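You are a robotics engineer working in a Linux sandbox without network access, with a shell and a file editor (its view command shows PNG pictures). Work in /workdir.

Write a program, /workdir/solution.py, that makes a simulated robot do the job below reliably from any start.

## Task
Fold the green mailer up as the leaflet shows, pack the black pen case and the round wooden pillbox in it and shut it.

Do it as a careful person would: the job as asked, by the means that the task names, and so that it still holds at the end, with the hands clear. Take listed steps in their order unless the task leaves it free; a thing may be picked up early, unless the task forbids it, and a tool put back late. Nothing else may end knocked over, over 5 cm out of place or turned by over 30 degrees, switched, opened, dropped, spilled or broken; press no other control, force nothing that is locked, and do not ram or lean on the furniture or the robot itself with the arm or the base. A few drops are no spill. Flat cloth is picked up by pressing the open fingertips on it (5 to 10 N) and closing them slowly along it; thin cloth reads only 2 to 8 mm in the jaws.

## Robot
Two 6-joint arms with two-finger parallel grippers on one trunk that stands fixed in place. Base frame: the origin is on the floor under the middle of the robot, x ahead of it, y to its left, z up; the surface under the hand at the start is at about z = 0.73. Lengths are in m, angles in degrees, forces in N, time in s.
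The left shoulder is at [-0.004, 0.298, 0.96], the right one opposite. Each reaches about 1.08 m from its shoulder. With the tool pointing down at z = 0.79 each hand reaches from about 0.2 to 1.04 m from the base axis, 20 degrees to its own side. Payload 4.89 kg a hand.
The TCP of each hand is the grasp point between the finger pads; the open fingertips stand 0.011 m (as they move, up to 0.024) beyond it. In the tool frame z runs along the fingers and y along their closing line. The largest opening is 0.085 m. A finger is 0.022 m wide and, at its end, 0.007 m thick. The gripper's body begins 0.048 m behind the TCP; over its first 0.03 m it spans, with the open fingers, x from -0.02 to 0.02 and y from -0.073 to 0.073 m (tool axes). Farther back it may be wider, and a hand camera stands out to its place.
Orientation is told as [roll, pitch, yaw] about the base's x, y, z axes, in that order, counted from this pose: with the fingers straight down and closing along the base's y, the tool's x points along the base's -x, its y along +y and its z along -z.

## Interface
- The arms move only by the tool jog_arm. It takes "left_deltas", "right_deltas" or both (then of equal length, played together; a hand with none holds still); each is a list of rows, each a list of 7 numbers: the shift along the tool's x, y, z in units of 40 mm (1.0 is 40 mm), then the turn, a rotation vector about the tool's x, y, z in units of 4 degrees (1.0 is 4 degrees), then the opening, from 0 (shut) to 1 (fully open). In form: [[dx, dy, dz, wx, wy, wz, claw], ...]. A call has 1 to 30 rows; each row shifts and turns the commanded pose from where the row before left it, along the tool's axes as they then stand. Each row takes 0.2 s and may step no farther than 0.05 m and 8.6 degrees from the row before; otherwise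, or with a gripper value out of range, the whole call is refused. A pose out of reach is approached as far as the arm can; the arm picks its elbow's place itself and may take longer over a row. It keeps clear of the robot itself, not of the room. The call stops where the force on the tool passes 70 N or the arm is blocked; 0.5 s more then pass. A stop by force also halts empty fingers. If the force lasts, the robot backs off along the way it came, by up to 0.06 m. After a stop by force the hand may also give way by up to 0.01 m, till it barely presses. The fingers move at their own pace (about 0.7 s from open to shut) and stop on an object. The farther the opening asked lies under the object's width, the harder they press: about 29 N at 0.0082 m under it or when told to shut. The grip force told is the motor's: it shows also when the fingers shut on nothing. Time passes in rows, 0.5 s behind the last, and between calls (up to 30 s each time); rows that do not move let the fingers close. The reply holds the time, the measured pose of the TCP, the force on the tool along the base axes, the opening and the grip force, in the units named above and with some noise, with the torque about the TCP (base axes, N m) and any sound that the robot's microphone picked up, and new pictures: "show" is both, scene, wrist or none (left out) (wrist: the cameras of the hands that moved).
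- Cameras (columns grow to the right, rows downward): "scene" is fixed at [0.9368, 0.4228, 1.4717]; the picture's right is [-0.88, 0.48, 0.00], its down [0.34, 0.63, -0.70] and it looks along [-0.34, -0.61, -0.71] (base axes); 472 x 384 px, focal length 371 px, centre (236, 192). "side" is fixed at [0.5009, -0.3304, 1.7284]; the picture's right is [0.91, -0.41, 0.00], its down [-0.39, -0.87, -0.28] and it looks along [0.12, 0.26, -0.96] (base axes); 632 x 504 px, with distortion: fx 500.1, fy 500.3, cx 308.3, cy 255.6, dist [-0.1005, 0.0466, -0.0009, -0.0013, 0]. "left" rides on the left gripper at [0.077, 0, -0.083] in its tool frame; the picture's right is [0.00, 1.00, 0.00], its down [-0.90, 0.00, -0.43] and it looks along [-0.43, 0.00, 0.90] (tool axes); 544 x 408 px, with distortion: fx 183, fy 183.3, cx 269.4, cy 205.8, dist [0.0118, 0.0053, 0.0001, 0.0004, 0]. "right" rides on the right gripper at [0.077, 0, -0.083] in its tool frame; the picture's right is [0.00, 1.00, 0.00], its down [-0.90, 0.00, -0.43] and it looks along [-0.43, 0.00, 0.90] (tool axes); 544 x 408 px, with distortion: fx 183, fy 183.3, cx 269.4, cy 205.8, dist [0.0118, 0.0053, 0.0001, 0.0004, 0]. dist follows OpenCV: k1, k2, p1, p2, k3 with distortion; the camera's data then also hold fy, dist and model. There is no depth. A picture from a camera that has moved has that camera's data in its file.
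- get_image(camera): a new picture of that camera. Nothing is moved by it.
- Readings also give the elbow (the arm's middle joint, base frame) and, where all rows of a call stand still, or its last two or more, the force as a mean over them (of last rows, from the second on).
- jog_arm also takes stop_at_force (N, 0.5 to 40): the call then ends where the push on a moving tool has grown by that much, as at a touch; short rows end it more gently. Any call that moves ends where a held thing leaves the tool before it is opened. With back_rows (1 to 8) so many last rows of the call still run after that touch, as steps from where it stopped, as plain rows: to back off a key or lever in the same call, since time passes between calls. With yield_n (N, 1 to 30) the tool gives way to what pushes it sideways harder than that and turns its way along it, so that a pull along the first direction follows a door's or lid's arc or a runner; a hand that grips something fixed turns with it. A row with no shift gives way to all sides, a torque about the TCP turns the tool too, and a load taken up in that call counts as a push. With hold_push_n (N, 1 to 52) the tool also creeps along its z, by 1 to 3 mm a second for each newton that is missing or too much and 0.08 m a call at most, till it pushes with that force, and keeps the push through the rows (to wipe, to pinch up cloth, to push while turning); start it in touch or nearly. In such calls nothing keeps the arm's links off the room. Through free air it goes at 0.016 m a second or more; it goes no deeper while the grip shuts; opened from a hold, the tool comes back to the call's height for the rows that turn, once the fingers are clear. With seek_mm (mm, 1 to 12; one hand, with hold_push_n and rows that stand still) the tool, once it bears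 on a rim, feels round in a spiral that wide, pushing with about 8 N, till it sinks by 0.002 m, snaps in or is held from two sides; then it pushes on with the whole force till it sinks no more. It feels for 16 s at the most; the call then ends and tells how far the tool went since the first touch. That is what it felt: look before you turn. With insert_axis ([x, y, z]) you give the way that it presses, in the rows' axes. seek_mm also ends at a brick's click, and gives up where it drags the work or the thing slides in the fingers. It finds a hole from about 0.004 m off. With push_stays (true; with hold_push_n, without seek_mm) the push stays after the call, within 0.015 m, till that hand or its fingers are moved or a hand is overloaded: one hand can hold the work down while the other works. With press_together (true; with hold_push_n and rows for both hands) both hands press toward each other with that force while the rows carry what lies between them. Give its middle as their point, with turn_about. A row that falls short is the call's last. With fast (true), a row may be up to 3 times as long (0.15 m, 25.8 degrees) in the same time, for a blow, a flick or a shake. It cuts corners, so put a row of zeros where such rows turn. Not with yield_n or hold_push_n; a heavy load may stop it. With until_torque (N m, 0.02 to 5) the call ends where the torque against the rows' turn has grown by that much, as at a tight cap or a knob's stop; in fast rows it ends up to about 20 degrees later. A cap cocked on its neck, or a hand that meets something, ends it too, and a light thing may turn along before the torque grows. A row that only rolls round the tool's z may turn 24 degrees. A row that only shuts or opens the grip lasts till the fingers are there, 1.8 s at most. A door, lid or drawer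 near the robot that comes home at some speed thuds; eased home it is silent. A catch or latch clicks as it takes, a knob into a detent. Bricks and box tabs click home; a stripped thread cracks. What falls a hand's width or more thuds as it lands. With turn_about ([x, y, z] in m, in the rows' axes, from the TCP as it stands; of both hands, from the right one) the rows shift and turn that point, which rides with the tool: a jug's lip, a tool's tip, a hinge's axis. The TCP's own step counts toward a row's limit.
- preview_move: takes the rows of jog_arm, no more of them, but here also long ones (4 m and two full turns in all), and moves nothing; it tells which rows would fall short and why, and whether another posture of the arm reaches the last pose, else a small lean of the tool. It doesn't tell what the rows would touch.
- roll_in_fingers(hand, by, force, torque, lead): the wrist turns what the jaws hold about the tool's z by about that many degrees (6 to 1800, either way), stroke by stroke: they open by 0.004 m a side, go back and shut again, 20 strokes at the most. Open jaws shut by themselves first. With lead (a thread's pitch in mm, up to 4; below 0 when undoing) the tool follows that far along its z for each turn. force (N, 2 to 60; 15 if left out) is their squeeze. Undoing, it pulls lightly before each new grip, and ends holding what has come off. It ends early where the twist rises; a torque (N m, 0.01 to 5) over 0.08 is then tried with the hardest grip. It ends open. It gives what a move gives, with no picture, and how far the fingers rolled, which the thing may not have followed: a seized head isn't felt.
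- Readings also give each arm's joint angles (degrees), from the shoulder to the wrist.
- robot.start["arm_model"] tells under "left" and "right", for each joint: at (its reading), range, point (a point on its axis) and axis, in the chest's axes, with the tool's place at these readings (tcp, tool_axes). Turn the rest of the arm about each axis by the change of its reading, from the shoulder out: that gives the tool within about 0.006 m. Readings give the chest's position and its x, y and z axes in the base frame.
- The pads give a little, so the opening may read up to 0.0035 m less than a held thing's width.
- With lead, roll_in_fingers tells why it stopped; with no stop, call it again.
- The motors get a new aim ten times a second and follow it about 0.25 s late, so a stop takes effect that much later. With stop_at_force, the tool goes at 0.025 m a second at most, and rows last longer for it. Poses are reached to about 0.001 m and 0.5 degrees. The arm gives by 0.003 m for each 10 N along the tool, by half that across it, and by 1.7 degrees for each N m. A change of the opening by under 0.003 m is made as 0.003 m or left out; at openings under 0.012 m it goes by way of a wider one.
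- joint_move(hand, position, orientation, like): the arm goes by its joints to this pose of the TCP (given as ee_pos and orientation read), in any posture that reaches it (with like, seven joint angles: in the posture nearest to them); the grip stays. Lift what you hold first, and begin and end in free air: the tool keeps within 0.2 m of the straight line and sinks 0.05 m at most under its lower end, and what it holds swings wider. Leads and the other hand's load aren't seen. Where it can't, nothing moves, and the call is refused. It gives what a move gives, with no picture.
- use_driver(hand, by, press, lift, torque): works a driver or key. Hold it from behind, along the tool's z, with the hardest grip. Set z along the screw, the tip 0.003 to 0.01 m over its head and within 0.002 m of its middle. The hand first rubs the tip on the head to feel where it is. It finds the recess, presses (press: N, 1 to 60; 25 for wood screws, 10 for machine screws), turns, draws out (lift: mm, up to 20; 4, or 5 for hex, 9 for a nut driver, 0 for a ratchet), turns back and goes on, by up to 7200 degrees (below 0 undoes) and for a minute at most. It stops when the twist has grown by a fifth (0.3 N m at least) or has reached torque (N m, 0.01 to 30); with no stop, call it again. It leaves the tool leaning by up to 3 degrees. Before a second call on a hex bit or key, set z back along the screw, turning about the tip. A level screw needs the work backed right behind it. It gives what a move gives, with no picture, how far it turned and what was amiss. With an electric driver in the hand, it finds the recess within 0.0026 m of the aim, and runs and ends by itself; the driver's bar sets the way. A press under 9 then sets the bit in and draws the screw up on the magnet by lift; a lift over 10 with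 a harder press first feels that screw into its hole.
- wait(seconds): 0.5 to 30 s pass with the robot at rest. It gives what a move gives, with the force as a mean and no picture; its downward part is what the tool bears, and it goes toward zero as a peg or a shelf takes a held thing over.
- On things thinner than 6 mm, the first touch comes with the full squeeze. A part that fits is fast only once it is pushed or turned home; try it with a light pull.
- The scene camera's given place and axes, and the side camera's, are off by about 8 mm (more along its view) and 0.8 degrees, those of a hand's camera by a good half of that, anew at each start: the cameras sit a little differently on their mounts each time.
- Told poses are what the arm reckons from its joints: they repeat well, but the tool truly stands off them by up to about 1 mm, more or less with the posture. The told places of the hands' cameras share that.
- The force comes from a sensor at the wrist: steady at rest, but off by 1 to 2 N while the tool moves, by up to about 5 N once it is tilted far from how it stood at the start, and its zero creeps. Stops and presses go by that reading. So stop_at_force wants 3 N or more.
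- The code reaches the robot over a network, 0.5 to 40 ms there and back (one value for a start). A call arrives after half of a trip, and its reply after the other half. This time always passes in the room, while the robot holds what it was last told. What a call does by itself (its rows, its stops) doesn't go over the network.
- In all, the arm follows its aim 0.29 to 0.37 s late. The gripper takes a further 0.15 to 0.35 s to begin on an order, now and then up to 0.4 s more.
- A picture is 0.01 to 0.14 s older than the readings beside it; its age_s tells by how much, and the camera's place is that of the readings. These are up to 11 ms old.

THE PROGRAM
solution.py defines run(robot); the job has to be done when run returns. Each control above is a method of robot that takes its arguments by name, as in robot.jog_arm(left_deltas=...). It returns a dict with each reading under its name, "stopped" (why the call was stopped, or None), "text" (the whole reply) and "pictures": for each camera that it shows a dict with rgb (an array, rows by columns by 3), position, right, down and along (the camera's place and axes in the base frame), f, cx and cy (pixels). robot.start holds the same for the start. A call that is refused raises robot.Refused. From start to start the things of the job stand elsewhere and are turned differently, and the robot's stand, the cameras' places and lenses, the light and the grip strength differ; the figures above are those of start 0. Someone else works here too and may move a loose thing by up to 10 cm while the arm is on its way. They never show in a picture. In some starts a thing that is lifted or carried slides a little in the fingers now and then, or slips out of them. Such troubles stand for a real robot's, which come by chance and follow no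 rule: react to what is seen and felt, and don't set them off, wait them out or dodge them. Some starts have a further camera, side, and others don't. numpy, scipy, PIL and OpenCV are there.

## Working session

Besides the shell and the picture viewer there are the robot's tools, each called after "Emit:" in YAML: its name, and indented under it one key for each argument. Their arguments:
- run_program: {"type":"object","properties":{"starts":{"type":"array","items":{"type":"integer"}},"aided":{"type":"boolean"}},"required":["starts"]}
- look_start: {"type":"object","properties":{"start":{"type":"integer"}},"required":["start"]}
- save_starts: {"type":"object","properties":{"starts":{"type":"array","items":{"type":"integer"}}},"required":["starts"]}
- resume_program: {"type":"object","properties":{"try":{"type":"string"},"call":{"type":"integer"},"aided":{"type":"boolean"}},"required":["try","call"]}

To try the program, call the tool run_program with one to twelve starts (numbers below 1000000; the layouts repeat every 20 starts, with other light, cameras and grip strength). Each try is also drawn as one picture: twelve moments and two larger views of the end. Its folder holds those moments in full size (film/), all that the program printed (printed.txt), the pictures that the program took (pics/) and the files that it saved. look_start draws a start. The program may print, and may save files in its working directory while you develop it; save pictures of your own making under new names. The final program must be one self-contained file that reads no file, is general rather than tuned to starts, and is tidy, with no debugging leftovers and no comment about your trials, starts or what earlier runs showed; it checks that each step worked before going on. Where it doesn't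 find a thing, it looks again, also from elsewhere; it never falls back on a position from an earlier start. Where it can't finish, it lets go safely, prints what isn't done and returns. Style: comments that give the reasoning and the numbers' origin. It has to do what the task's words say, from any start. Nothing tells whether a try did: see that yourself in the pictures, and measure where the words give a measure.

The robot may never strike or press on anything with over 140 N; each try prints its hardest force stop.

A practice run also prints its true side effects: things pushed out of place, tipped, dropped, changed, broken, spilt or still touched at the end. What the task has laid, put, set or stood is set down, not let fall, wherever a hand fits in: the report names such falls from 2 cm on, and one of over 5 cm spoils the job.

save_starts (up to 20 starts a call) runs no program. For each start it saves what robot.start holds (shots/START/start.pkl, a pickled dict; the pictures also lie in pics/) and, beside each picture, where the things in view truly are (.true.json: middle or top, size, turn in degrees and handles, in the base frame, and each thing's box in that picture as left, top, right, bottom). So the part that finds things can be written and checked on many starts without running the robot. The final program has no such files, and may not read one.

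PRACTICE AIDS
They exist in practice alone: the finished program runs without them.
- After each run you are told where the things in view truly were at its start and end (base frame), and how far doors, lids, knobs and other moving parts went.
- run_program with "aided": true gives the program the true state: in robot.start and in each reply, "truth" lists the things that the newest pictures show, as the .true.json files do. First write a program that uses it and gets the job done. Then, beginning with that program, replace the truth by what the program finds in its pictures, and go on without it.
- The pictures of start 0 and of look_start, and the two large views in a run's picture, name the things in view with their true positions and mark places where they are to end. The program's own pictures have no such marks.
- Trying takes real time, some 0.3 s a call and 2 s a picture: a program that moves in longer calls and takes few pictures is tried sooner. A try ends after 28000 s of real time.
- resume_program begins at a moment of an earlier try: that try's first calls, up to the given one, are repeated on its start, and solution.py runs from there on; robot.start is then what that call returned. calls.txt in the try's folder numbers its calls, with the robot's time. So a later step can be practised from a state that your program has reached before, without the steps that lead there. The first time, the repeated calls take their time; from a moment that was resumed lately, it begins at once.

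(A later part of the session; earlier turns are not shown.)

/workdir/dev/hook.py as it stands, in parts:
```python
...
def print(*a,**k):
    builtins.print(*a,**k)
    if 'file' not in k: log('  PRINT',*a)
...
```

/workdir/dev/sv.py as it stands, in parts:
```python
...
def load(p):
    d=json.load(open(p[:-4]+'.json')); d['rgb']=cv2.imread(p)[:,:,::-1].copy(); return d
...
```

```bash
cd /workdir && sed -n 331,640p src/5_job.py
```

```text
        """The finger dwells between the legs, with the card folded right back, so that the crease sets."""
        self.go(side, *legs[0])
        for leg in legs[1:]:
            self.hands.wait(2)
            self.go(side, *leg)

    def fold_ears(self, side):
        self.make_room({side: sum(ear_legs(*map(self.folds.get, ENDS)), []), -side: [wall_hold(88)]})
        with self.holding(-side):
            self.swing_in(side, ear_legs(*map(self.folds.get, ENDS)))

    def lift_side(self, side, grip):
        """Tipping the box lifts the flat side wall far enough for a finger to get under its edge."""
        under = UNDER_SIDE
        self.go(-side, *(tipped(grip, angle) for angle in (8, 15, 22)))
        self.go(side, Tip((200, -40, 130), under.axes), under.shifted(32, 0, 70), under.shifted(32, 0, -3),
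                under.shifted(z=-3), side_lift(20, -32), side_lift(25, -32))
        self.go(-side, tipped(grip, 15), tipped(grip, 8), grip, grip.shifted(z=-3))
        self.go(side, *(side_lift(angle, np.interp(angle, [25, 70], [-32, -8])) for angle in sweep(33, 97, 8)))
        self.hands.wait(3)
        self.go(side, *map(side_lift, sweep(88, 40, 12)), side_lift(35).shifted(z=90))

    def roll_side(self, side):
        """The wall rests at about 55 degrees. The open hand rights it and rolls the inner wall in."""
        raising = [side_lift(angle, opening=62) for angle in sweep(40, 88, 12)]
        self.go(side, raising[0].shifted(15, 0, 80), raising[0].shifted(15), *raising)
        self.go(side, *ROLL, step=12)
        self.hands.clicks = 0
        for _ in range(5):
            self.go(side, *DEEP_PINCH)
            # Outer wall, ear and inner wall are 9 mm thick.
            if 7.5 < self.hands.opening(side) < 11.5 and self.lock_side(side):
                return
        raise Failed("the inner wall's tabs have not clicked home")

    def lock_side(self, side):
        """The pinch brings the tabs over their slots but binds the wall; eased, it lets the palm
        drive them in. The two take turns while the push grows by 2.4 N a mm, to 60 N at most."""
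        self.go(side, *[astride(19, 14)] * 2, astride(6, 14), step=4)
        for z in (6, 0, -6, -9, -11, -13, -13, -14, -14):
            locked = self.hands.clicks >= 2             # one more turn, with 35 N at least, then seats them
            self.go(side, *[astride(z)] * 4, *[astride(z, 14)] * 3, step=4)
            if locked and z <= -6:
                break
        self.go(side, astride(15, 14), *[astride(15, 30)] * 2, astride(40, 30))
        return self.hands.clicks >= 2

    def fold_side(self, side):
        outer, top, inner = (f"{NAME[side]} {name}" for name in ("outer wall", "wall top", "inner wall"))
        if side in self.locked:
            return
        # Folding its ears presses the back wall outward, and a crease stays where it is pushed.
        righting = RIGHTING if self.folds["back wall"] < 83 else []
        self.make_room({side: [*righting, UNDER_SIDE.shifted(32), *ROLL, *DEEP_PINCH],
                        -side: [tipped(wall_hold(88), angle) for angle in (0, 22)]}, 20)
        with self.holding(-side) as grip:
            if righting:
                self.go(side, *righting)
                self.home(side)
            if self.folds.get(outer, 0) < 45:
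                self.lift_side(side, grip)
            self.go(-side, grip.shifted(z=-3))
            self.roll_side(side)
            # The ears that it has caught now hold the front and back walls upright.
            self.locked.add(side)
            self.folds.update({outer: 90, top: 90, inner: 90, **dict.fromkeys(ENDS, 88)})
            self.go(side, astride(90, 30), Tip((170, -8, 130), HOME.axes))

    def fold_wing(self, side):
        self.make_room({side: sum(WING_LEGS, []), -side: [wall_hold(88)]})
        with self.holding(-side) as grip:
            self.go(-side, grip.shifted(z=-3))
            self.swing_in(side, WING_LEGS)
            self.go(side, BESIDE)

    def abler_side(self, path):
        """The right arm, unless only the left reaches the path well."""
        return max((RIGHT, LEFT), key=lambda side: min(self.table.reach(self.box.place, side, path), 40))

    def fold_flap(self):
        bending = [*map(flap_bend, sweep(self.folds.get("flap", 0) / 105, 1, 0.08))]
        side = self.abler_side(bending)
        self.make_room({side: [bending[0].drawn_back(70), *bending], -side: [wall_hold(88)]})
        with self.holding(-side) as grip:
            self.go(-side, grip.shifted(z=-3))
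            self.go(side, Tip((130, 50, 270), lean(10, 0, 90), 70))
            self.pinch(side, bending[0], "flap", 70)
            self.go(side, *bending)
            self.hands.wait(3)
            eased = flap_bend(0.57).opened(40)
            self.go(side, *map(flap_bend, sweep(0.92, 0.57, 0.08)), *[eased] * 3, eased.drawn_back(70))

    # ---- packing

    def plan_grip(self, name, thing):
        """The hand, its axes at the thing and its axes in the box, for a grip across the thing's width."""
        if name == "pen case":
            choices = thing.yaw + np.array([0, 180]), (0, 180), (0, 7, -7, 14, -14), (0, 10, -10)
        else:                           # with the jaws along X, the hand can lean only away from the lid
            choices = range(0, 360, 15), [90], (0, 7, 14), [0]
        options = []
        for side, yaw, spin, tilt, cant in itertools.product((RIGHT, LEFT), *choices):
            # Leaning keeps the wrist off a wall. A tilt leaves the pads flat on the thing; a cant does not.
            axes = turn(0, 0, yaw) @ turn(cant, -tilt, 0) @ DOWN
            stowed = self.box.axes @ turn(0, 0, spin) @ turn(0, -tilt, 0) @ DOWN
            slack = min(self.table.slack(side, thing.origin + np.outer((30, 150), UP), axes[:, 2]).min(),
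                        self.table.slack(side, self.box.to_base((0, 0, 120)), stowed[:, 2]))
            # Within 125 degrees of the arm's direction, no short way round crosses the last joint's stop.
            first, last = (wrap(bearing(-hand[:, 0]) - bearing(place - shoulder(side)))
                           for hand, place in ((axes, thing.origin), (stowed, self.box.origin)))
            cost = 10 * (lack(slack, 15) + lack(125, max(abs(first), abs(last))) + lack(150, abs(first - last)))
            cost += abs(tilt) + 5 * abs(cant) + 0.1 * abs(first - last)
            cost += 20 * (side * self.box.from_base(thing.origin)[0] < 0)
            options.append((cost, len(options), side, axes, stowed))
        return min(options)[2:]

    def guesses(self, name):
        """Where the thing was last seen, then where it shows from one place after another."""
        yield self.things[name]
        for x, y in ((190, 60), (350, 150), (350, -50), (500, 100)):
            self.rise()
            self.station(Frame(*self.box.origin, self.table.frame.yaw), Tip((x, y, 280), lean(0, 0)))
            for view in self.views():
                yield find_thing([view], name, GRID, self.box.origin[2], self.table.top)

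    def over_thing(self, name):
        """Takes a hand over the thing and measures it from there. Gives its frame and the grip."""
        _, width, height = THINGS[name]
        for thing in filter(None, self.guesses(name)):
            for _ in range(3):
                side, axes, _ = self.plan_grip(name, thing)
                self.rise()
                idle = self.box.pose(-side, *ASIDE)
                if side * self.box.from_base(thing.origin)[0] < -100:       # the other arm has to reach past it
                    idle[0][:2] = (idle[0][:2] + shoulder(-side)[:2]) / 2
                self.hands.move({-side: [self.reachable(-side, idle)]})
                # From here the thing shows midway between the fingers and the picture's upper edge.
                hover = self.reachable(side, (thing.origin + height * UP - axes @ (65, 0, 150), axes, width + 30))
                self.hands.move({side: [self.aloft(side, hover), hover]})
                guess, grid = thing, square(thing.origin, 180, 1.5)
                thing = find_thing(self.views([side]), name, grid, guess.origin[2], self.table.inside(level(grid, 0)) > 0)
                if not thing:
                    break
                plan = self.plan_grip(name, thing)
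                if plan[0] == side and np.linalg.norm(thing.origin - guess.origin) < 25:
                    return thing, *plan
        raise Failed(f"the {name} was not found")

    def fetch(self, name):
        """Takes the thing from the table and sets it down in the box."""
        width = THINGS[name][1]
        thing, side, axes, stowed = self.over_thing(name)
        self.things[name] = thing

        def at(origin, axes, up, opening=width - SQUEEZE):
            """Holds the thing `up` above the table, with the fingertips 6 mm over its underside."""
            return origin + (up + 6) * UP - tip_length(width) * axes[:, 2], axes, opening

        def boxed(x, y, up, opening=width - SQUEEZE):
            return at(self.box.to_base((x, y, 0)), stowed, up, opening)

        def move(*poses, **options):
            return self.hands.move({side: poses}, **options)

        def carry(*poses, **options):
            free = move(*poses, carrying=True, **options)
            if abs(self.hands.opening(side) - width) > SQUEEZE / 2:
                raise Failed(f"the {name} is not between the fingers")
            return free

        def release():
            tcp, axes, _ = self.hands.aim[side]
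            move(*[(tcp, axes, width + 8)] * 3, (tcp + 30 * UP, axes, width + 8))

        move(at(thing.origin, axes, 25, width + 30))
        if not move(at(thing.origin, axes, 0, width + 30), stop_at_force=6):
            raise Failed(f"the fingers have missed the {name}")
        carry(*[at(thing.origin, axes, 0)] * 4)
        self.things[name] = None
        # It travels low as far as the box's side, and crosses the wall in front of the wing.
        x, y, _ = self.box.from_base(thing.origin)
        gate = math.copysign(200 if y > -100 else min(abs(x), 200), x)
        clear = self.box.to_base((math.copysign(max(abs(x), abs(gate)), x), y, 0))
        way = [at(thing.origin, axes, 30), at(clear, axes, 30), boxed(gate, min(y, -45), 35),
               boxed(gate, min(y, -45), 88), boxed(0, -45, 88), boxed(0, SET_DOWN[name], 83)]
        carry(*way)
        touched = not carry(boxed(0, SET_DOWN[name], 20), step=25, stop_at_force=4)
        if touched or carry(boxed(0, SET_DOWN[name], -8), step=4, stop_at_force=4):
            # It has shifted in the fingers and caught on a wall: back it goes, to be taken anew.
            carry(*way[::-1])
            carry(at(thing.origin, axes, -8), step=4, stop_at_force=4)
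            release()
            self.things[name] = thing
            raise Failed(f"the {name} did not come down on the box's floor")
        release()
        move(boxed(0, -25, 88, width + 8))
        self.go(side, OFF_BOX)

    def push_back(self, x, y):
        """The hand has no room beside the lid, so a finger pushes the pen case to the back wall."""
        side = self.abler_side([shove(0, 0, 90)])
        x, start = side * x, max(y - 35, -42)
        self.make_room({side: [shove(x, start, 90), shove(x, 6, 11)], -side: [HOLD_RIM]})
        with self.steadying(-side):
            self.go(side, OFF_BOX, shove(x, start, 90), shove(x, start, 30))
            if not self.go(side, shove(x, start, 11), stop_at_force=4):
                raise Failed("there is no room for a finger in front of the pen case")
            self.go(side, shove(x, 0, 11), shove(x, 6, 11), step=8)
            self.go(side, shove(x, -10, 11), shove(x, -30, 95), OFF_BOX)

    def in_box(self, name):
        """The thing's X, Y and turn in the box, or None. Ends with both hands overlooking the box."""
        self.review()
        side, grid = self.abler_side([OVER_BOX]), square(self.box.origin, 150, 1.5)
        self.station(self.box, ASIDE, [-side])
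        self.go(side, OFF_BOX, OVER_BOX)
        within = (abs(self.box.from_base(level(grid, 0))[..., :2]) < (70, 45)).all(-1)
        thing = find_thing(self.views([side]), name, grid, self.box.origin[2] + BOARD, within)
        self.go(side, OFF_BOX)
        self.home()
        return thing and (*self.box.from_base(thing.origin)[:2], wrap(2 * (thing.yaw - self.box.yaw)) / 2)

    def pack(self, name):
        if self.things[name] or not self.in_box(name):
            self.fetch(name)
        for _ in range(3):
            place = self.inbox = self.in_box(name)
            if not place:
                raise Failed(f"the {name} is not in the box")
            x, y, turned = place
            # The pillbox needs the room up to Y = 7, the wings and the flap 5 mm along their walls.
            if (abs(x) < 50 and y > -25) if name == "pillbox" else (y - 25 * abs(sin(turned)) > 27):
                return
            if name == "pillbox":
                break
            self.push_back(x, y)
        raise Failed(f"the {name} lies where it is in the way")

    # ---- shutting

    def shut(self):
        """The lid has no catch: the flap holds it shut from behind the front wall."""
        side = self.abler_side(TUCK)
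        self.make_room({side: TUCK + SHUT, -side: [HOLD_RIM]})
        start = TUCK[0]
        with self.steadying(-side):
            self.go(side, Tip((130, 60, 265), lean(5, -15, 90), 50), Tip((0, start.place[1] + 20, 255), start.axes, 50),
                    start.shifted(*25 * lid_axes(38)[1]), start)
            self.go(side, *TUCK, step=15)
            self.go(side, *SHUT, step=5)
            self.hands.wait(3)
            self.go(side, SHUT[-1].shifted(z=18), SHUT[-1].shifted(z=100))

    # ---- the order of work

    def steps(self):
        """(what, how, {crease: the range of angles in which it has to rest afterwards})."""
        def each(what, action, creases, others, sides=(RIGHT, LEFT)):
            return [(what.format(NAME[side]), functools.partial(action, side),
                     {**{f"{NAME[side]} {name}": angles for name, angles in creases.items()}, **others}) for side in sides]

        return [("find the mailer", self.survey, {}),
                ("fold up the front and back walls", self.fold_ends, {**ENDS, "back wall": (72, 98)}),
                *each("fold in the {} ears", self.fold_ears, {"front ear": (78, 104), "back ear": (78, 104)}, ENDS),
                *each("roll in the {} wall", self.fold_side, {"outer wall": (80, 100)}, {}, (LEFT, RIGHT)),
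                *each("fold the {} wing", self.fold_wing, {"wing": (78, 100)}, {"lid": (-15, 15)}),
                ("fold the flap", self.fold_flap, OPEN_LID),
                *((f"pack the {name}", functools.partial(self.pack, name), {}) for name in THINGS),
                ("shut the lid", self.shut, {"lid": (84, FOLDED), "flap": (75, FOLDED)})]

    def attempt(self, action, creases):
        """Does a step and checks its creases. After trouble the hands let go, look and begin anew."""
        for tries_left in (2, 1, 0):
            try:
                action()
                if creases:
                    self.folds.update({name: np.mean(angles) for name, angles in creases.items()})
                    self.review(*creases)
                for name, (least, most) in creases.items():
                    if not least <= self.folds[name] <= most:
                        raise Failed(f"the {name} rests at {self.folds[name]:.0f} degrees")
                return
            except Failed as trouble:
                self.let_go()
                if not tries_left:
                    raise
                print(f"Trying again: {trouble}.")
                if self.table:
                    self.review(*creases)


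def run(robot):
    job = Job(robot)
    steps = job.steps()
    for number, (_, action, creases) in enumerate(steps):
        try:
            job.attempt(action, creases)
        except Failed as trouble:
            print(f"Given up: {trouble}. Not done: " + "; ".join(step[0] for step in steps[number:]) + ".")
            return
    print("The mailer is folded, packed and shut.")
```

```bash
cd /workdir && cat dev/dry.py && cat dev/lg.sh && cat dev/sub.py && nproc && ls shots | head -50 | tr '\n' ' '
```

```text
# kinematic dry run from survey checkpoints, no vision; reports reach margins, wall, hand/arm gaps and hand-thing gaps per step
import pickle,sys,glob,time,traceback
sys.path.insert(0,'/workdir/dev'); import geo,reach
for f in sorted(glob.glob('/workdir/src/[0-9]_*.py')): exec(compile(open(f).read(),f,'exec'))
np.set_printoptions(precision=0,suppress=True,linewidth=200)
def restore(job,d):
    F=lambda p:p and Frame(*p[1:])
    job.box=F(d['box']); job.folds=d['folds']; job.things={k:F(v) for k,v in d['things'].items()}; job.opener,job.creaser=d['roles']
    job.table=Table.__new__(Table); job.table.frame=F(d['table'][0]); job.table.ends,job.table.depth=d['table'][1:3]; job.table.gaps=np.float32(d['table'][3]); job.table.top=d['table'][4]
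def tgap(P,name,F):
    l,w,h=THINGS[name]; Q=F.from_base(P); dz=np.maximum(Q[:,2]-h,0)
    d=np.maximum(np.hypot(Q[:,0],Q[:,1])-w/2,0) if name=='pillbox' else np.hypot(np.maximum(abs(Q[:,0])-l/2,0),np.maximum(abs(Q[:,1])-w/2,0))
    return np.hypot(d,dz).min()
class Fake:
    class Refused(Exception): pass
    def __init__(s,start):
        s.start=start; s.t=0; s.P={}; s.bad={}; s.q={}; s.held={LEFT:3,RIGHT:3}; s.skip=None
        for side,n in NAME.items(): s.P[side]=[1000*np.array(start[n+'_ee_pos']),Rotation.from_euler('xyz',start[n+'_orientation'],degrees=True).as_matrix()@DOWN,85]
    def reply(s,stopped=None):
        r={'stopped':stopped,'text':'click, click','time_s':s.t}
        for side,n in NAME.items():
            p,R,w=s.P[side]; r[n+'_ee_pos']=p/1000; r[n+'_orientation']=Rotation.from_matrix(R@DOWN).as_euler('xyz',degrees=True); r[n+'_opening']=max(w,s.held[side])/1000; r[n+'_wrist_force']=[0,0,0]
        return r
    def wait(s,seconds): s.t+=seconds; return s.reply()
    def note(s,k,v):
        if v<s.bad.get(k,(1e9,))[0]: s.bad[k]=(v,[f.lineno for f in traceback.extract_stack() if 'job' in f.filename and f.name not in('go','attempt','move','station','home')][-2:])
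    def jog_arm(s,left_deltas=None,right_deltas=None,**k):
        n=len(left_deltas or right_deltas); s.t+=0.2*n+0.5; names=[f.name for f in traceback.extract_stack()]
        for side in NAME: s.held[side]=9 if 'roll_side' in names and (right_deltas if side>0 else left_deltas) else THINGS[s.skip][1] if 'carry' in names else 3
        for i in range(n):
            for side,d in ((LEFT,left_deltas),(RIGHT,right_deltas)):
                if d:
                    p,R,w=s.P[side]; r=np.array(d[i]); assert np.linalg.norm(r[:3])*40<50 and np.linalg.norm(r[3:6])*4<8.6 and 0<=r[6]<=1
                    s.P[side]=[p+R@r[:3]*40,R@turn(*r[3:6]*4),r[6]*85]
                    if 'carry' in names and 'stop_at_force' in k and s.P[side][0][2]<730+8+21: return s.reply(f'row {i+1} as was asked')
            if i%2==0 or i==n-1:
                for side,d in ((LEFT,left_deltas),(RIGHT,right_deltas)):
                    if not d and side in s.q: continue
                    m,s.q[side],_=reach.margins(side,s.P[side],s.q.get(side)); j=min(m,key=m.get)
                    if m[j]<5: s.note(NAME[side][0]+j,m[j])
                    J=job.table.frame.from_base(wrist_joints(side,s.P[side][0],s.P[side][1][:,2])); v=job.table.ends[1]-64-J[:,0].max()
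                    pts=s.P[side][0]+geo.hand_pts(s.P[side][2])[0]@s.P[side][1].T
                    v=min(v,job.table.ends[1]-job.table.frame.from_base(pts)[:,0].max())
                    if v<10: s.note('wall',v)
                    for name,F in THERE.items():
                        if name!=s.skip:
                            g=tgap(pts,name,F)
                            if g<12: s.note(name[:3],g)
                if np.linalg.norm(s.P[1][0]-s.P[-1][0])<260:
                    g=geo.hh(s.P[1],s.P[-1])
                    if g<15: s.note('hh',g)
                g=1000*geo.armgap(reach.ARM[1].links(s.q[1]),reach.ARM[-1].links(s.q[-1]))
                if g<20: s.note('arms',g)
        return s.reply()
def dry(path,first=1):
    global job,THERE,find_thing
    r=Fake(pickle.load(open('/workdir/shots/3/start.pkl','rb'))); job=Job(r); restore(job,pickle.load(open(path+'/ck.pkl','rb'))[first][2])
    job.look=lambda *a,**k:[]; job.views=lambda *a:[]; THERE=dict(job.things); find_thing=lambda v,n,*a:THERE[n]
    seq=iter([(0,0,0),(0,34,0),(0,-16,0)]); job.in_box=lambda n:(job.review(),next(seq))[1]
    job.rise(); job.review(); out=[]; last=None
    for i,(what,action,creases) in list(enumerate(job.steps()))[first:]:
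        job.why=job.gap=None; r.bad={}; r.skip=what[9:] if 'pack' in what else None
        try: job.attempt(action,creases)
        except Failed as e: out.append(f'FAIL {e}'); break
        if i==3: job.folds['back wall']=70
        THERE.pop(r.skip,None)
        where=(*np.round(job.table.frame.from_base(job.box.origin)[:2]).astype(int).tolist(),round(wrap(job.box.yaw-job.table.frame.yaw)))
        s=(f'{where} ' if where!=last else '')+(f'roles {job.opener},{job.creaser} ' if i==1 else '')+(f'gap {job.gap:.0f} ' if job.gap is not None else '')+' '.join(f'{k}:{v[0]:.0f}@{v[1]}' for k,v in r.bad.items()); last=where
        if s: out.append(f'  {i}: '+s)
    return f'{path[-12:]} edge {job.table.frame.place[0]:.0f} wall {job.table.ends[1]:.0f} t={r.t:.0f}\n'+'\n'.join(out)
if __name__=='__main__':
    P=sorted(p for a in sys.argv[1:] for p in glob.glob(f'/workdir/runs/{a}*'))
    for o in multiprocessing.Pool(2).imap(dry,P): print(o,flush=True)
#!/bin/bash
# compact log: lg.sh RUN [from-step]
for f in /workdir/runs/$1*/log.txt; do echo "=== $f"; grep -v '^      #' $f | awk -v s=${2:-0} '/^[0-9]+ /{on=($1>=s)} on' | grep -v 'look1\|left the tool\|as was asked\|so far' | sed -E 's/array|[()]//g; s/\| .*//; s/ +/ /g' | cut -c1-200; done
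def sub(p,*pairs):
    p='/workdir/'+p; s=open(p).read()
    for a,b in pairs:
        assert s.count(a)==1,(a,s.count(a)); s=s.replace(a,b)
    open(p,'w').write(s)
2
0 1 10 11 12 13 14 15 16 17 18 19 2 3 4 5 6 7 8 9 
```

```bash
cd /workdir && python - <<'E'
import json,glob,numpy as np
for s in range(20):
    f=glob.glob(f'shots/{s}/**/*scene.true.json',recursive=True)+glob.glob(f'shots/{s}/**/*side.true.json',recursive=True)+glob.glob(f'shots/{s}/**/*.true.json',recursive=True)
    d={}
    for g in f:
        T=json.load(open(g)); T=T.get('things',T) if isinstance(T,dict) else T
        for t in T:
            if 'now' not in t: d[t['name']]=t
    print(s,' | '.join(f"{n[:14]} {np.round(t.get('centre',t.get('top',[0,0]))[:2],2)} {t.get('yaw',0):.0f}" for n,t in sorted(d.items())))
E
```

```text
0 black pen case [ 0.67 -0.34] -121 | green mailer [ 0.57 -0.07] -107 | green mailer i [ 0.57 -0.07] -107 | round wooden p [ 0.55 -0.38] -49
1 black pen case [ 0.5  -0.47] -96 | black spacer [0.7 0.3] -90 | green mailer [ 0.7  -0.06] 176 | green mailer i [ 0.7  -0.07] 176 | knurled brass  [0.59 0.3 ] -90 | round wooden p [ 0.67 -0.46] -74 | small peg boar [0.64 0.32] -90 | steel bush [0.64 0.34] -90
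2 black pen case [ 0.7  -0.37] -97 | green mailer [ 0.7  -0.07] -31 | green mailer i [ 0.7  -0.07] -31 | round wooden p [ 0.59 -0.27] -131
3 black pen case [ 0.89 -0.36] 115 | green mailer [0.68 0.  ] -78 | green mailer i [0.69 0.  ] -78 | round wooden p [ 0.63 -0.36] 109
4 black pen case [ 0.81 -0.38] 23 | green mailer [ 0.57 -0.2 ] -63 | green mailer i [ 0.57 -0.2 ] -63 | round wooden p [ 0.56 -0.48] -19
5 black pen case [ 0.65 -0.5 ] -54 | green mailer [ 0.61 -0.08] -101 | green mailer i [ 0.62 -0.08] -101 | round wooden p [ 0.71 -0.34] -108
6 black pen case [ 0.71 -0.32] 153 | green mailer [ 0.54 -0.03] -73 | green mailer i [ 0.54 -0.03] -73 | round wooden p [ 0.55 -0.32] -179
7 black pen case [ 0.77 -0.42] 27 | green mailer [ 0.67 -0.06] -65 | green mailer i [ 0.68 -0.06] -65 | round wooden p [ 0.58 -0.37] 27
8 black pen case [ 0.56 -0.4 ] -18 | green mailer [0.63 0.04] -90 | green mailer i [0.64 0.04] -90 | knurled brass  [0.59 0.4 ] -90 | round wooden p [ 0.59 -0.29] -89 | steel bush [0.64 0.4 ] -90
9 black pen case [ 0.84 -0.39] -108 | green mailer [ 0.7  -0.05] -90 | green mailer i [ 0.7  -0.05] -90 | knurled brass  [0.69 0.4 ] -90 | round wooden p [ 0.74 -0.34] -105 | steel bush [0.74 0.4 ] -90
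10 black pen case [ 0.77 -0.45] -36 | green mailer [ 0.73 -0.14] 59 | green mailer i [ 0.72 -0.14] 59 | knurled brass  [0.59 0.3 ] -90 | round wooden p [ 0.59 -0.5 ] -62 | steel bush [0.64 0.3 ] -90
11 black pen case [ 0.83 -0.28] 99 | green mailer [ 0.6  -0.07] -65 | green mailer i [ 0.6  -0.07] -65 | knurled brass  [0.59 0.3 ] -90 | round wooden p [ 0.58 -0.36] 144
12 black pen case [ 0.63 -0.34] 101 | green mailer [0.69 0.01] -73 | green mailer i [0.69 0.01] -73 | knurled brass  [0.69 0.4 ] -90 | round wooden p [ 0.77 -0.31] 10
13 black pen case [ 0.69 -0.34] -120 | green mailer [ 0.55 -0.04] -90 | green mailer i [ 0.55 -0.04] -90 | round wooden p [ 0.55 -0.36] -63
14 black pen case [ 0.64 -0.31] 159 | green mailer [ 0.69 -0.11] -3 | green mailer i [ 0.69 -0.11] -3 | round wooden p [ 0.57 -0.42] -51
15 black pen case [ 0.76 -0.33] -87 | green mailer [0.66 0.05] -148 | green mailer i [0.67 0.04] -148 | knurled brass  [0.64 0.4 ] -90 | round wooden p [ 0.64 -0.38] 21
16 black pen case [ 0.71 -0.31] -116 | green mailer [ 0.61 -0.02] -99 | green mailer i [ 0.61 -0.02] -99 | round wooden p [ 0.51 -0.32] 32
17 black pen case [ 0.78 -0.28] 151 | green mailer [ 0.52 -0.02] -88 | green mailer i [ 0.53 -0.02] -88 | round wooden p [ 0.66 -0.24] 148
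18 black pen case [ 0.91 -0.  ] 162 | green mailer [0.74 0.27] 84 | green mailer i [0.74 0.27] 84 | round wooden p [0.97 0.08] -74
19 black pen case [ 0.64 -0.31] 152 | black spacer [0.55 0.4 ] -90 | green mailer [0.46 0.06] -53 | green mailer i [0.46 0.06] -53 | mailer leaflet [0.86 0.01] -86 | round wooden p [ 0.52 -0.28] 8 | steel bush [0.5 0.4] -90
```

```bash
cd /workdir && cp -r src src_bak_0800 && awk 'length>118{print FILENAME":"FNR": "length}' src/*.py; (python -m pyflakes --version; python -m pycodestyle --version; python -m black --version) 2>&1 | head
```

```text
src/3_table.py:100: 121
src/3_table.py:101: 126
src/3_table.py:119: 123
src/3_table.py:184: 122
src/4_paths.py:79: 119
src/4_paths.py:95: 126
src/4_paths.py:99: 120
src/4_paths.py:116: 125
src/4_paths.py:119: 121
src/4_paths.py:187: 136
src/5_job.py:190: 121
src/5_job.py:310: 133
src/5_job.py:314: 134
src/5_job.py:315: 119
src/5_job.py:471: 122
src/5_job.py:577: 120
src/5_job.py:590: 123
python3.13: No module named pyflakes
python3.13: No module named pycodestyle
python3.13: No module named black
```

```bash
cd /workdir && ls runs | tail -30 | tr '\n' ' '; grep -n -B12 -A14 FAILED runs/052_start132/log.txt | cut -c1-190
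```

```text
045_start109 046_start118 046_start120 047_start120 048_start120 049_start117 049_start119 049_start122 049_start124 050_start121 050_start123 050_start125 050_start126 050_start127 050_start128 051_start121 052_start123 052_start127 052_start129 052_start130 052_start131 052_start132 053_start121 053_start125 053_start133 053_start134 053_start135 053_start136 053_start138 054_start138 238-      #284 t=541.1 FL [ 0.   0.5 -0.6] FR [-0.2  0.7  2.1] o=0.0,0.0 self.go(side, OFF_BOX)
239-      #285 t=542.9 FL [-0.2  0.8 -0.3] FR [-0.6  0.3  2.1] o=0.0,0.0 self.hands.move({side: [self.reachable(side, frame.pose(side
240-10 pack the pillbox
241-      #286 t=543.8 FL [-0.1  0.8 -0.3] FR [-0.8  0.5  1.7] o=0.0,0.0 self.hands.move({side: [self.aloft(self.hands.aim[side])] fo
242-      #287 t=544.8 FL [ 1.1  0.7 -0.5] FR [-0.  -0.1  2. ] o=0.0,0.0 self.hands.move({side: [self.reachable(side, frame.pose(side
243-      #288 t=547.0 FL [ 0.2  0.6 -0.1] FR [ 0.4 -0.2  1.3] o=0.0,81.5 self.hands.move({side: [self.aloft(hover), hover]})
244-    find pillbox 0.83 (array([319.1,  97.6]), 88) true (array([320.6,  98. ,  10. ]), -82, 0)
245-      #291 t=549.3 FL [0.3 0.4 0. ] FR [ 0.2 -0.2  1.4] o=0.0,81.5 return self.hands.move({side: poses}, **options)
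246-      #292 t=551.0 FL [ 0.1  0.7 -0.2] FR [0.3 0.1 1.3] o=0.0,81.5 return self.hands.move({side: poses}, **options)
247-      #293 t=553.0 FL [ 0.4  0.2 -0.2] FR [0.5 0.1 1.3] o=0.0,51.5 return self.hands.move({side: poses}, **options)
248-   >> 555.9 stopped in row 13 (right hand): the held thing left the tool; the commanded pose is now the measured one
249-      #294 t=555.9 FL [ 0.2  0.6 -0.7] FR [0.4 0.3 1.4] o=0.0,46.0 return self.hands.move({side: poses}, **options)
250:  !! FAILED the pillbox is not between the fingers ['pack:self.fetch(name)', 'fetch:carry(*way)', 'carry:raise Failed(f"the {name} is not between']
251-  <failed> t=556 (array([ 1. , -2.2,  1. ]), 0) B=89.4 F=89.4 beR=89.5 feL=89.5 feR=89.5 flap=56.9 inL=90.5 inR=86.2 lid=-19.4 outR=89.6 topL=88.9 topR=93.1 wingR=89.4 FL [ 0.2  0.6 -0.7
252-      #299 t=557.9 FL [ 0.1  0.4 -0.1] FR [0.5 0.2 1.6] o=0.0,46.0 hands.move({side: [(tcp, axes, opening)] * 3 + [back, self.a
253-  PRINT Trying again: the pillbox is not between the fingers.
254-      #300 t=559.3 FL [0.  0.8 0. ] FR [-0.8  0.   3.3] o=0.0,0.0 self.hands.move({side: [self.reachable(side, frame.pose(side
255-  [look] t=560 [658.3  10.3 -87.5] q=0.77 err=[ 1.2 -2.3] 0.5 tilt=0  | beL=90 beR=90 feR=90 flap=57 inL=90 inR=86 lid=-19 outL=90 outR=90 topL=89 topR=93 wingL=88 wingR=89
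256-      #304 t=561.5 FL [ 0.4  0.8 -0.4] FR [-0.5  0.1  2.5] o=0.0,0.0 self.hands.move({side: [self.reachable(side, frame.pose(side
257-  [look] t=562 [658.3  10.2 -87.5] q=0.77 err=[ 1.1 -2.3] 0.5 tilt=0  | beL=90 beR=90 flap=57 inL=90 inR=86 lid=-19 outL=90 outR=90 topL=89 topR=93 wingL=88 wingR=89
258-      #308 t=563.9 FL [-0.1  0.6 -0.3] FR [-0.2 -0.1  2.6] o=0.0,0.0 self.hands.move({side: [self.reachable(side, frame.pose(side
259-      #309 t=567.1 FL [ 0.4  0.3 -0.5] FR [0.6 0.1 1.8] o=0.0,0.0 self.go(side, OFF_BOX, OVER_BOX)
260-    find pillbox 0.32 None true (array([189.6, -40.7,  10. ]), -54, 0)
261-      #312 t=570.5 FL [-0.1  0.2 -0.3] FR [-0.2  0.1  2.1] o=0.0,0.0 self.go(side, OFF_BOX)
262-      #313 t=572.3 FL [-0.2  0.4 -0.3] FR [0.  0.9 2.1] o=0.0,0.0 self.hands.move({side: [self.reachable(side, frame.pose(side
263-      #314 t=573.1 FL [-0.1  0.4  0. ] FR [-0.2  0.6  2. ] o=0.0,0.0 self.hands.move({side: [self.aloft(self.hands.aim[side])] fo
264-      #315 t=574.1 FL [-0.2 -0.4 -0.3] FR [0.4 0.5 1.8] o=0.0,0.0 self.hands.move({side: [self.reachable(side, frame.pose(side
```

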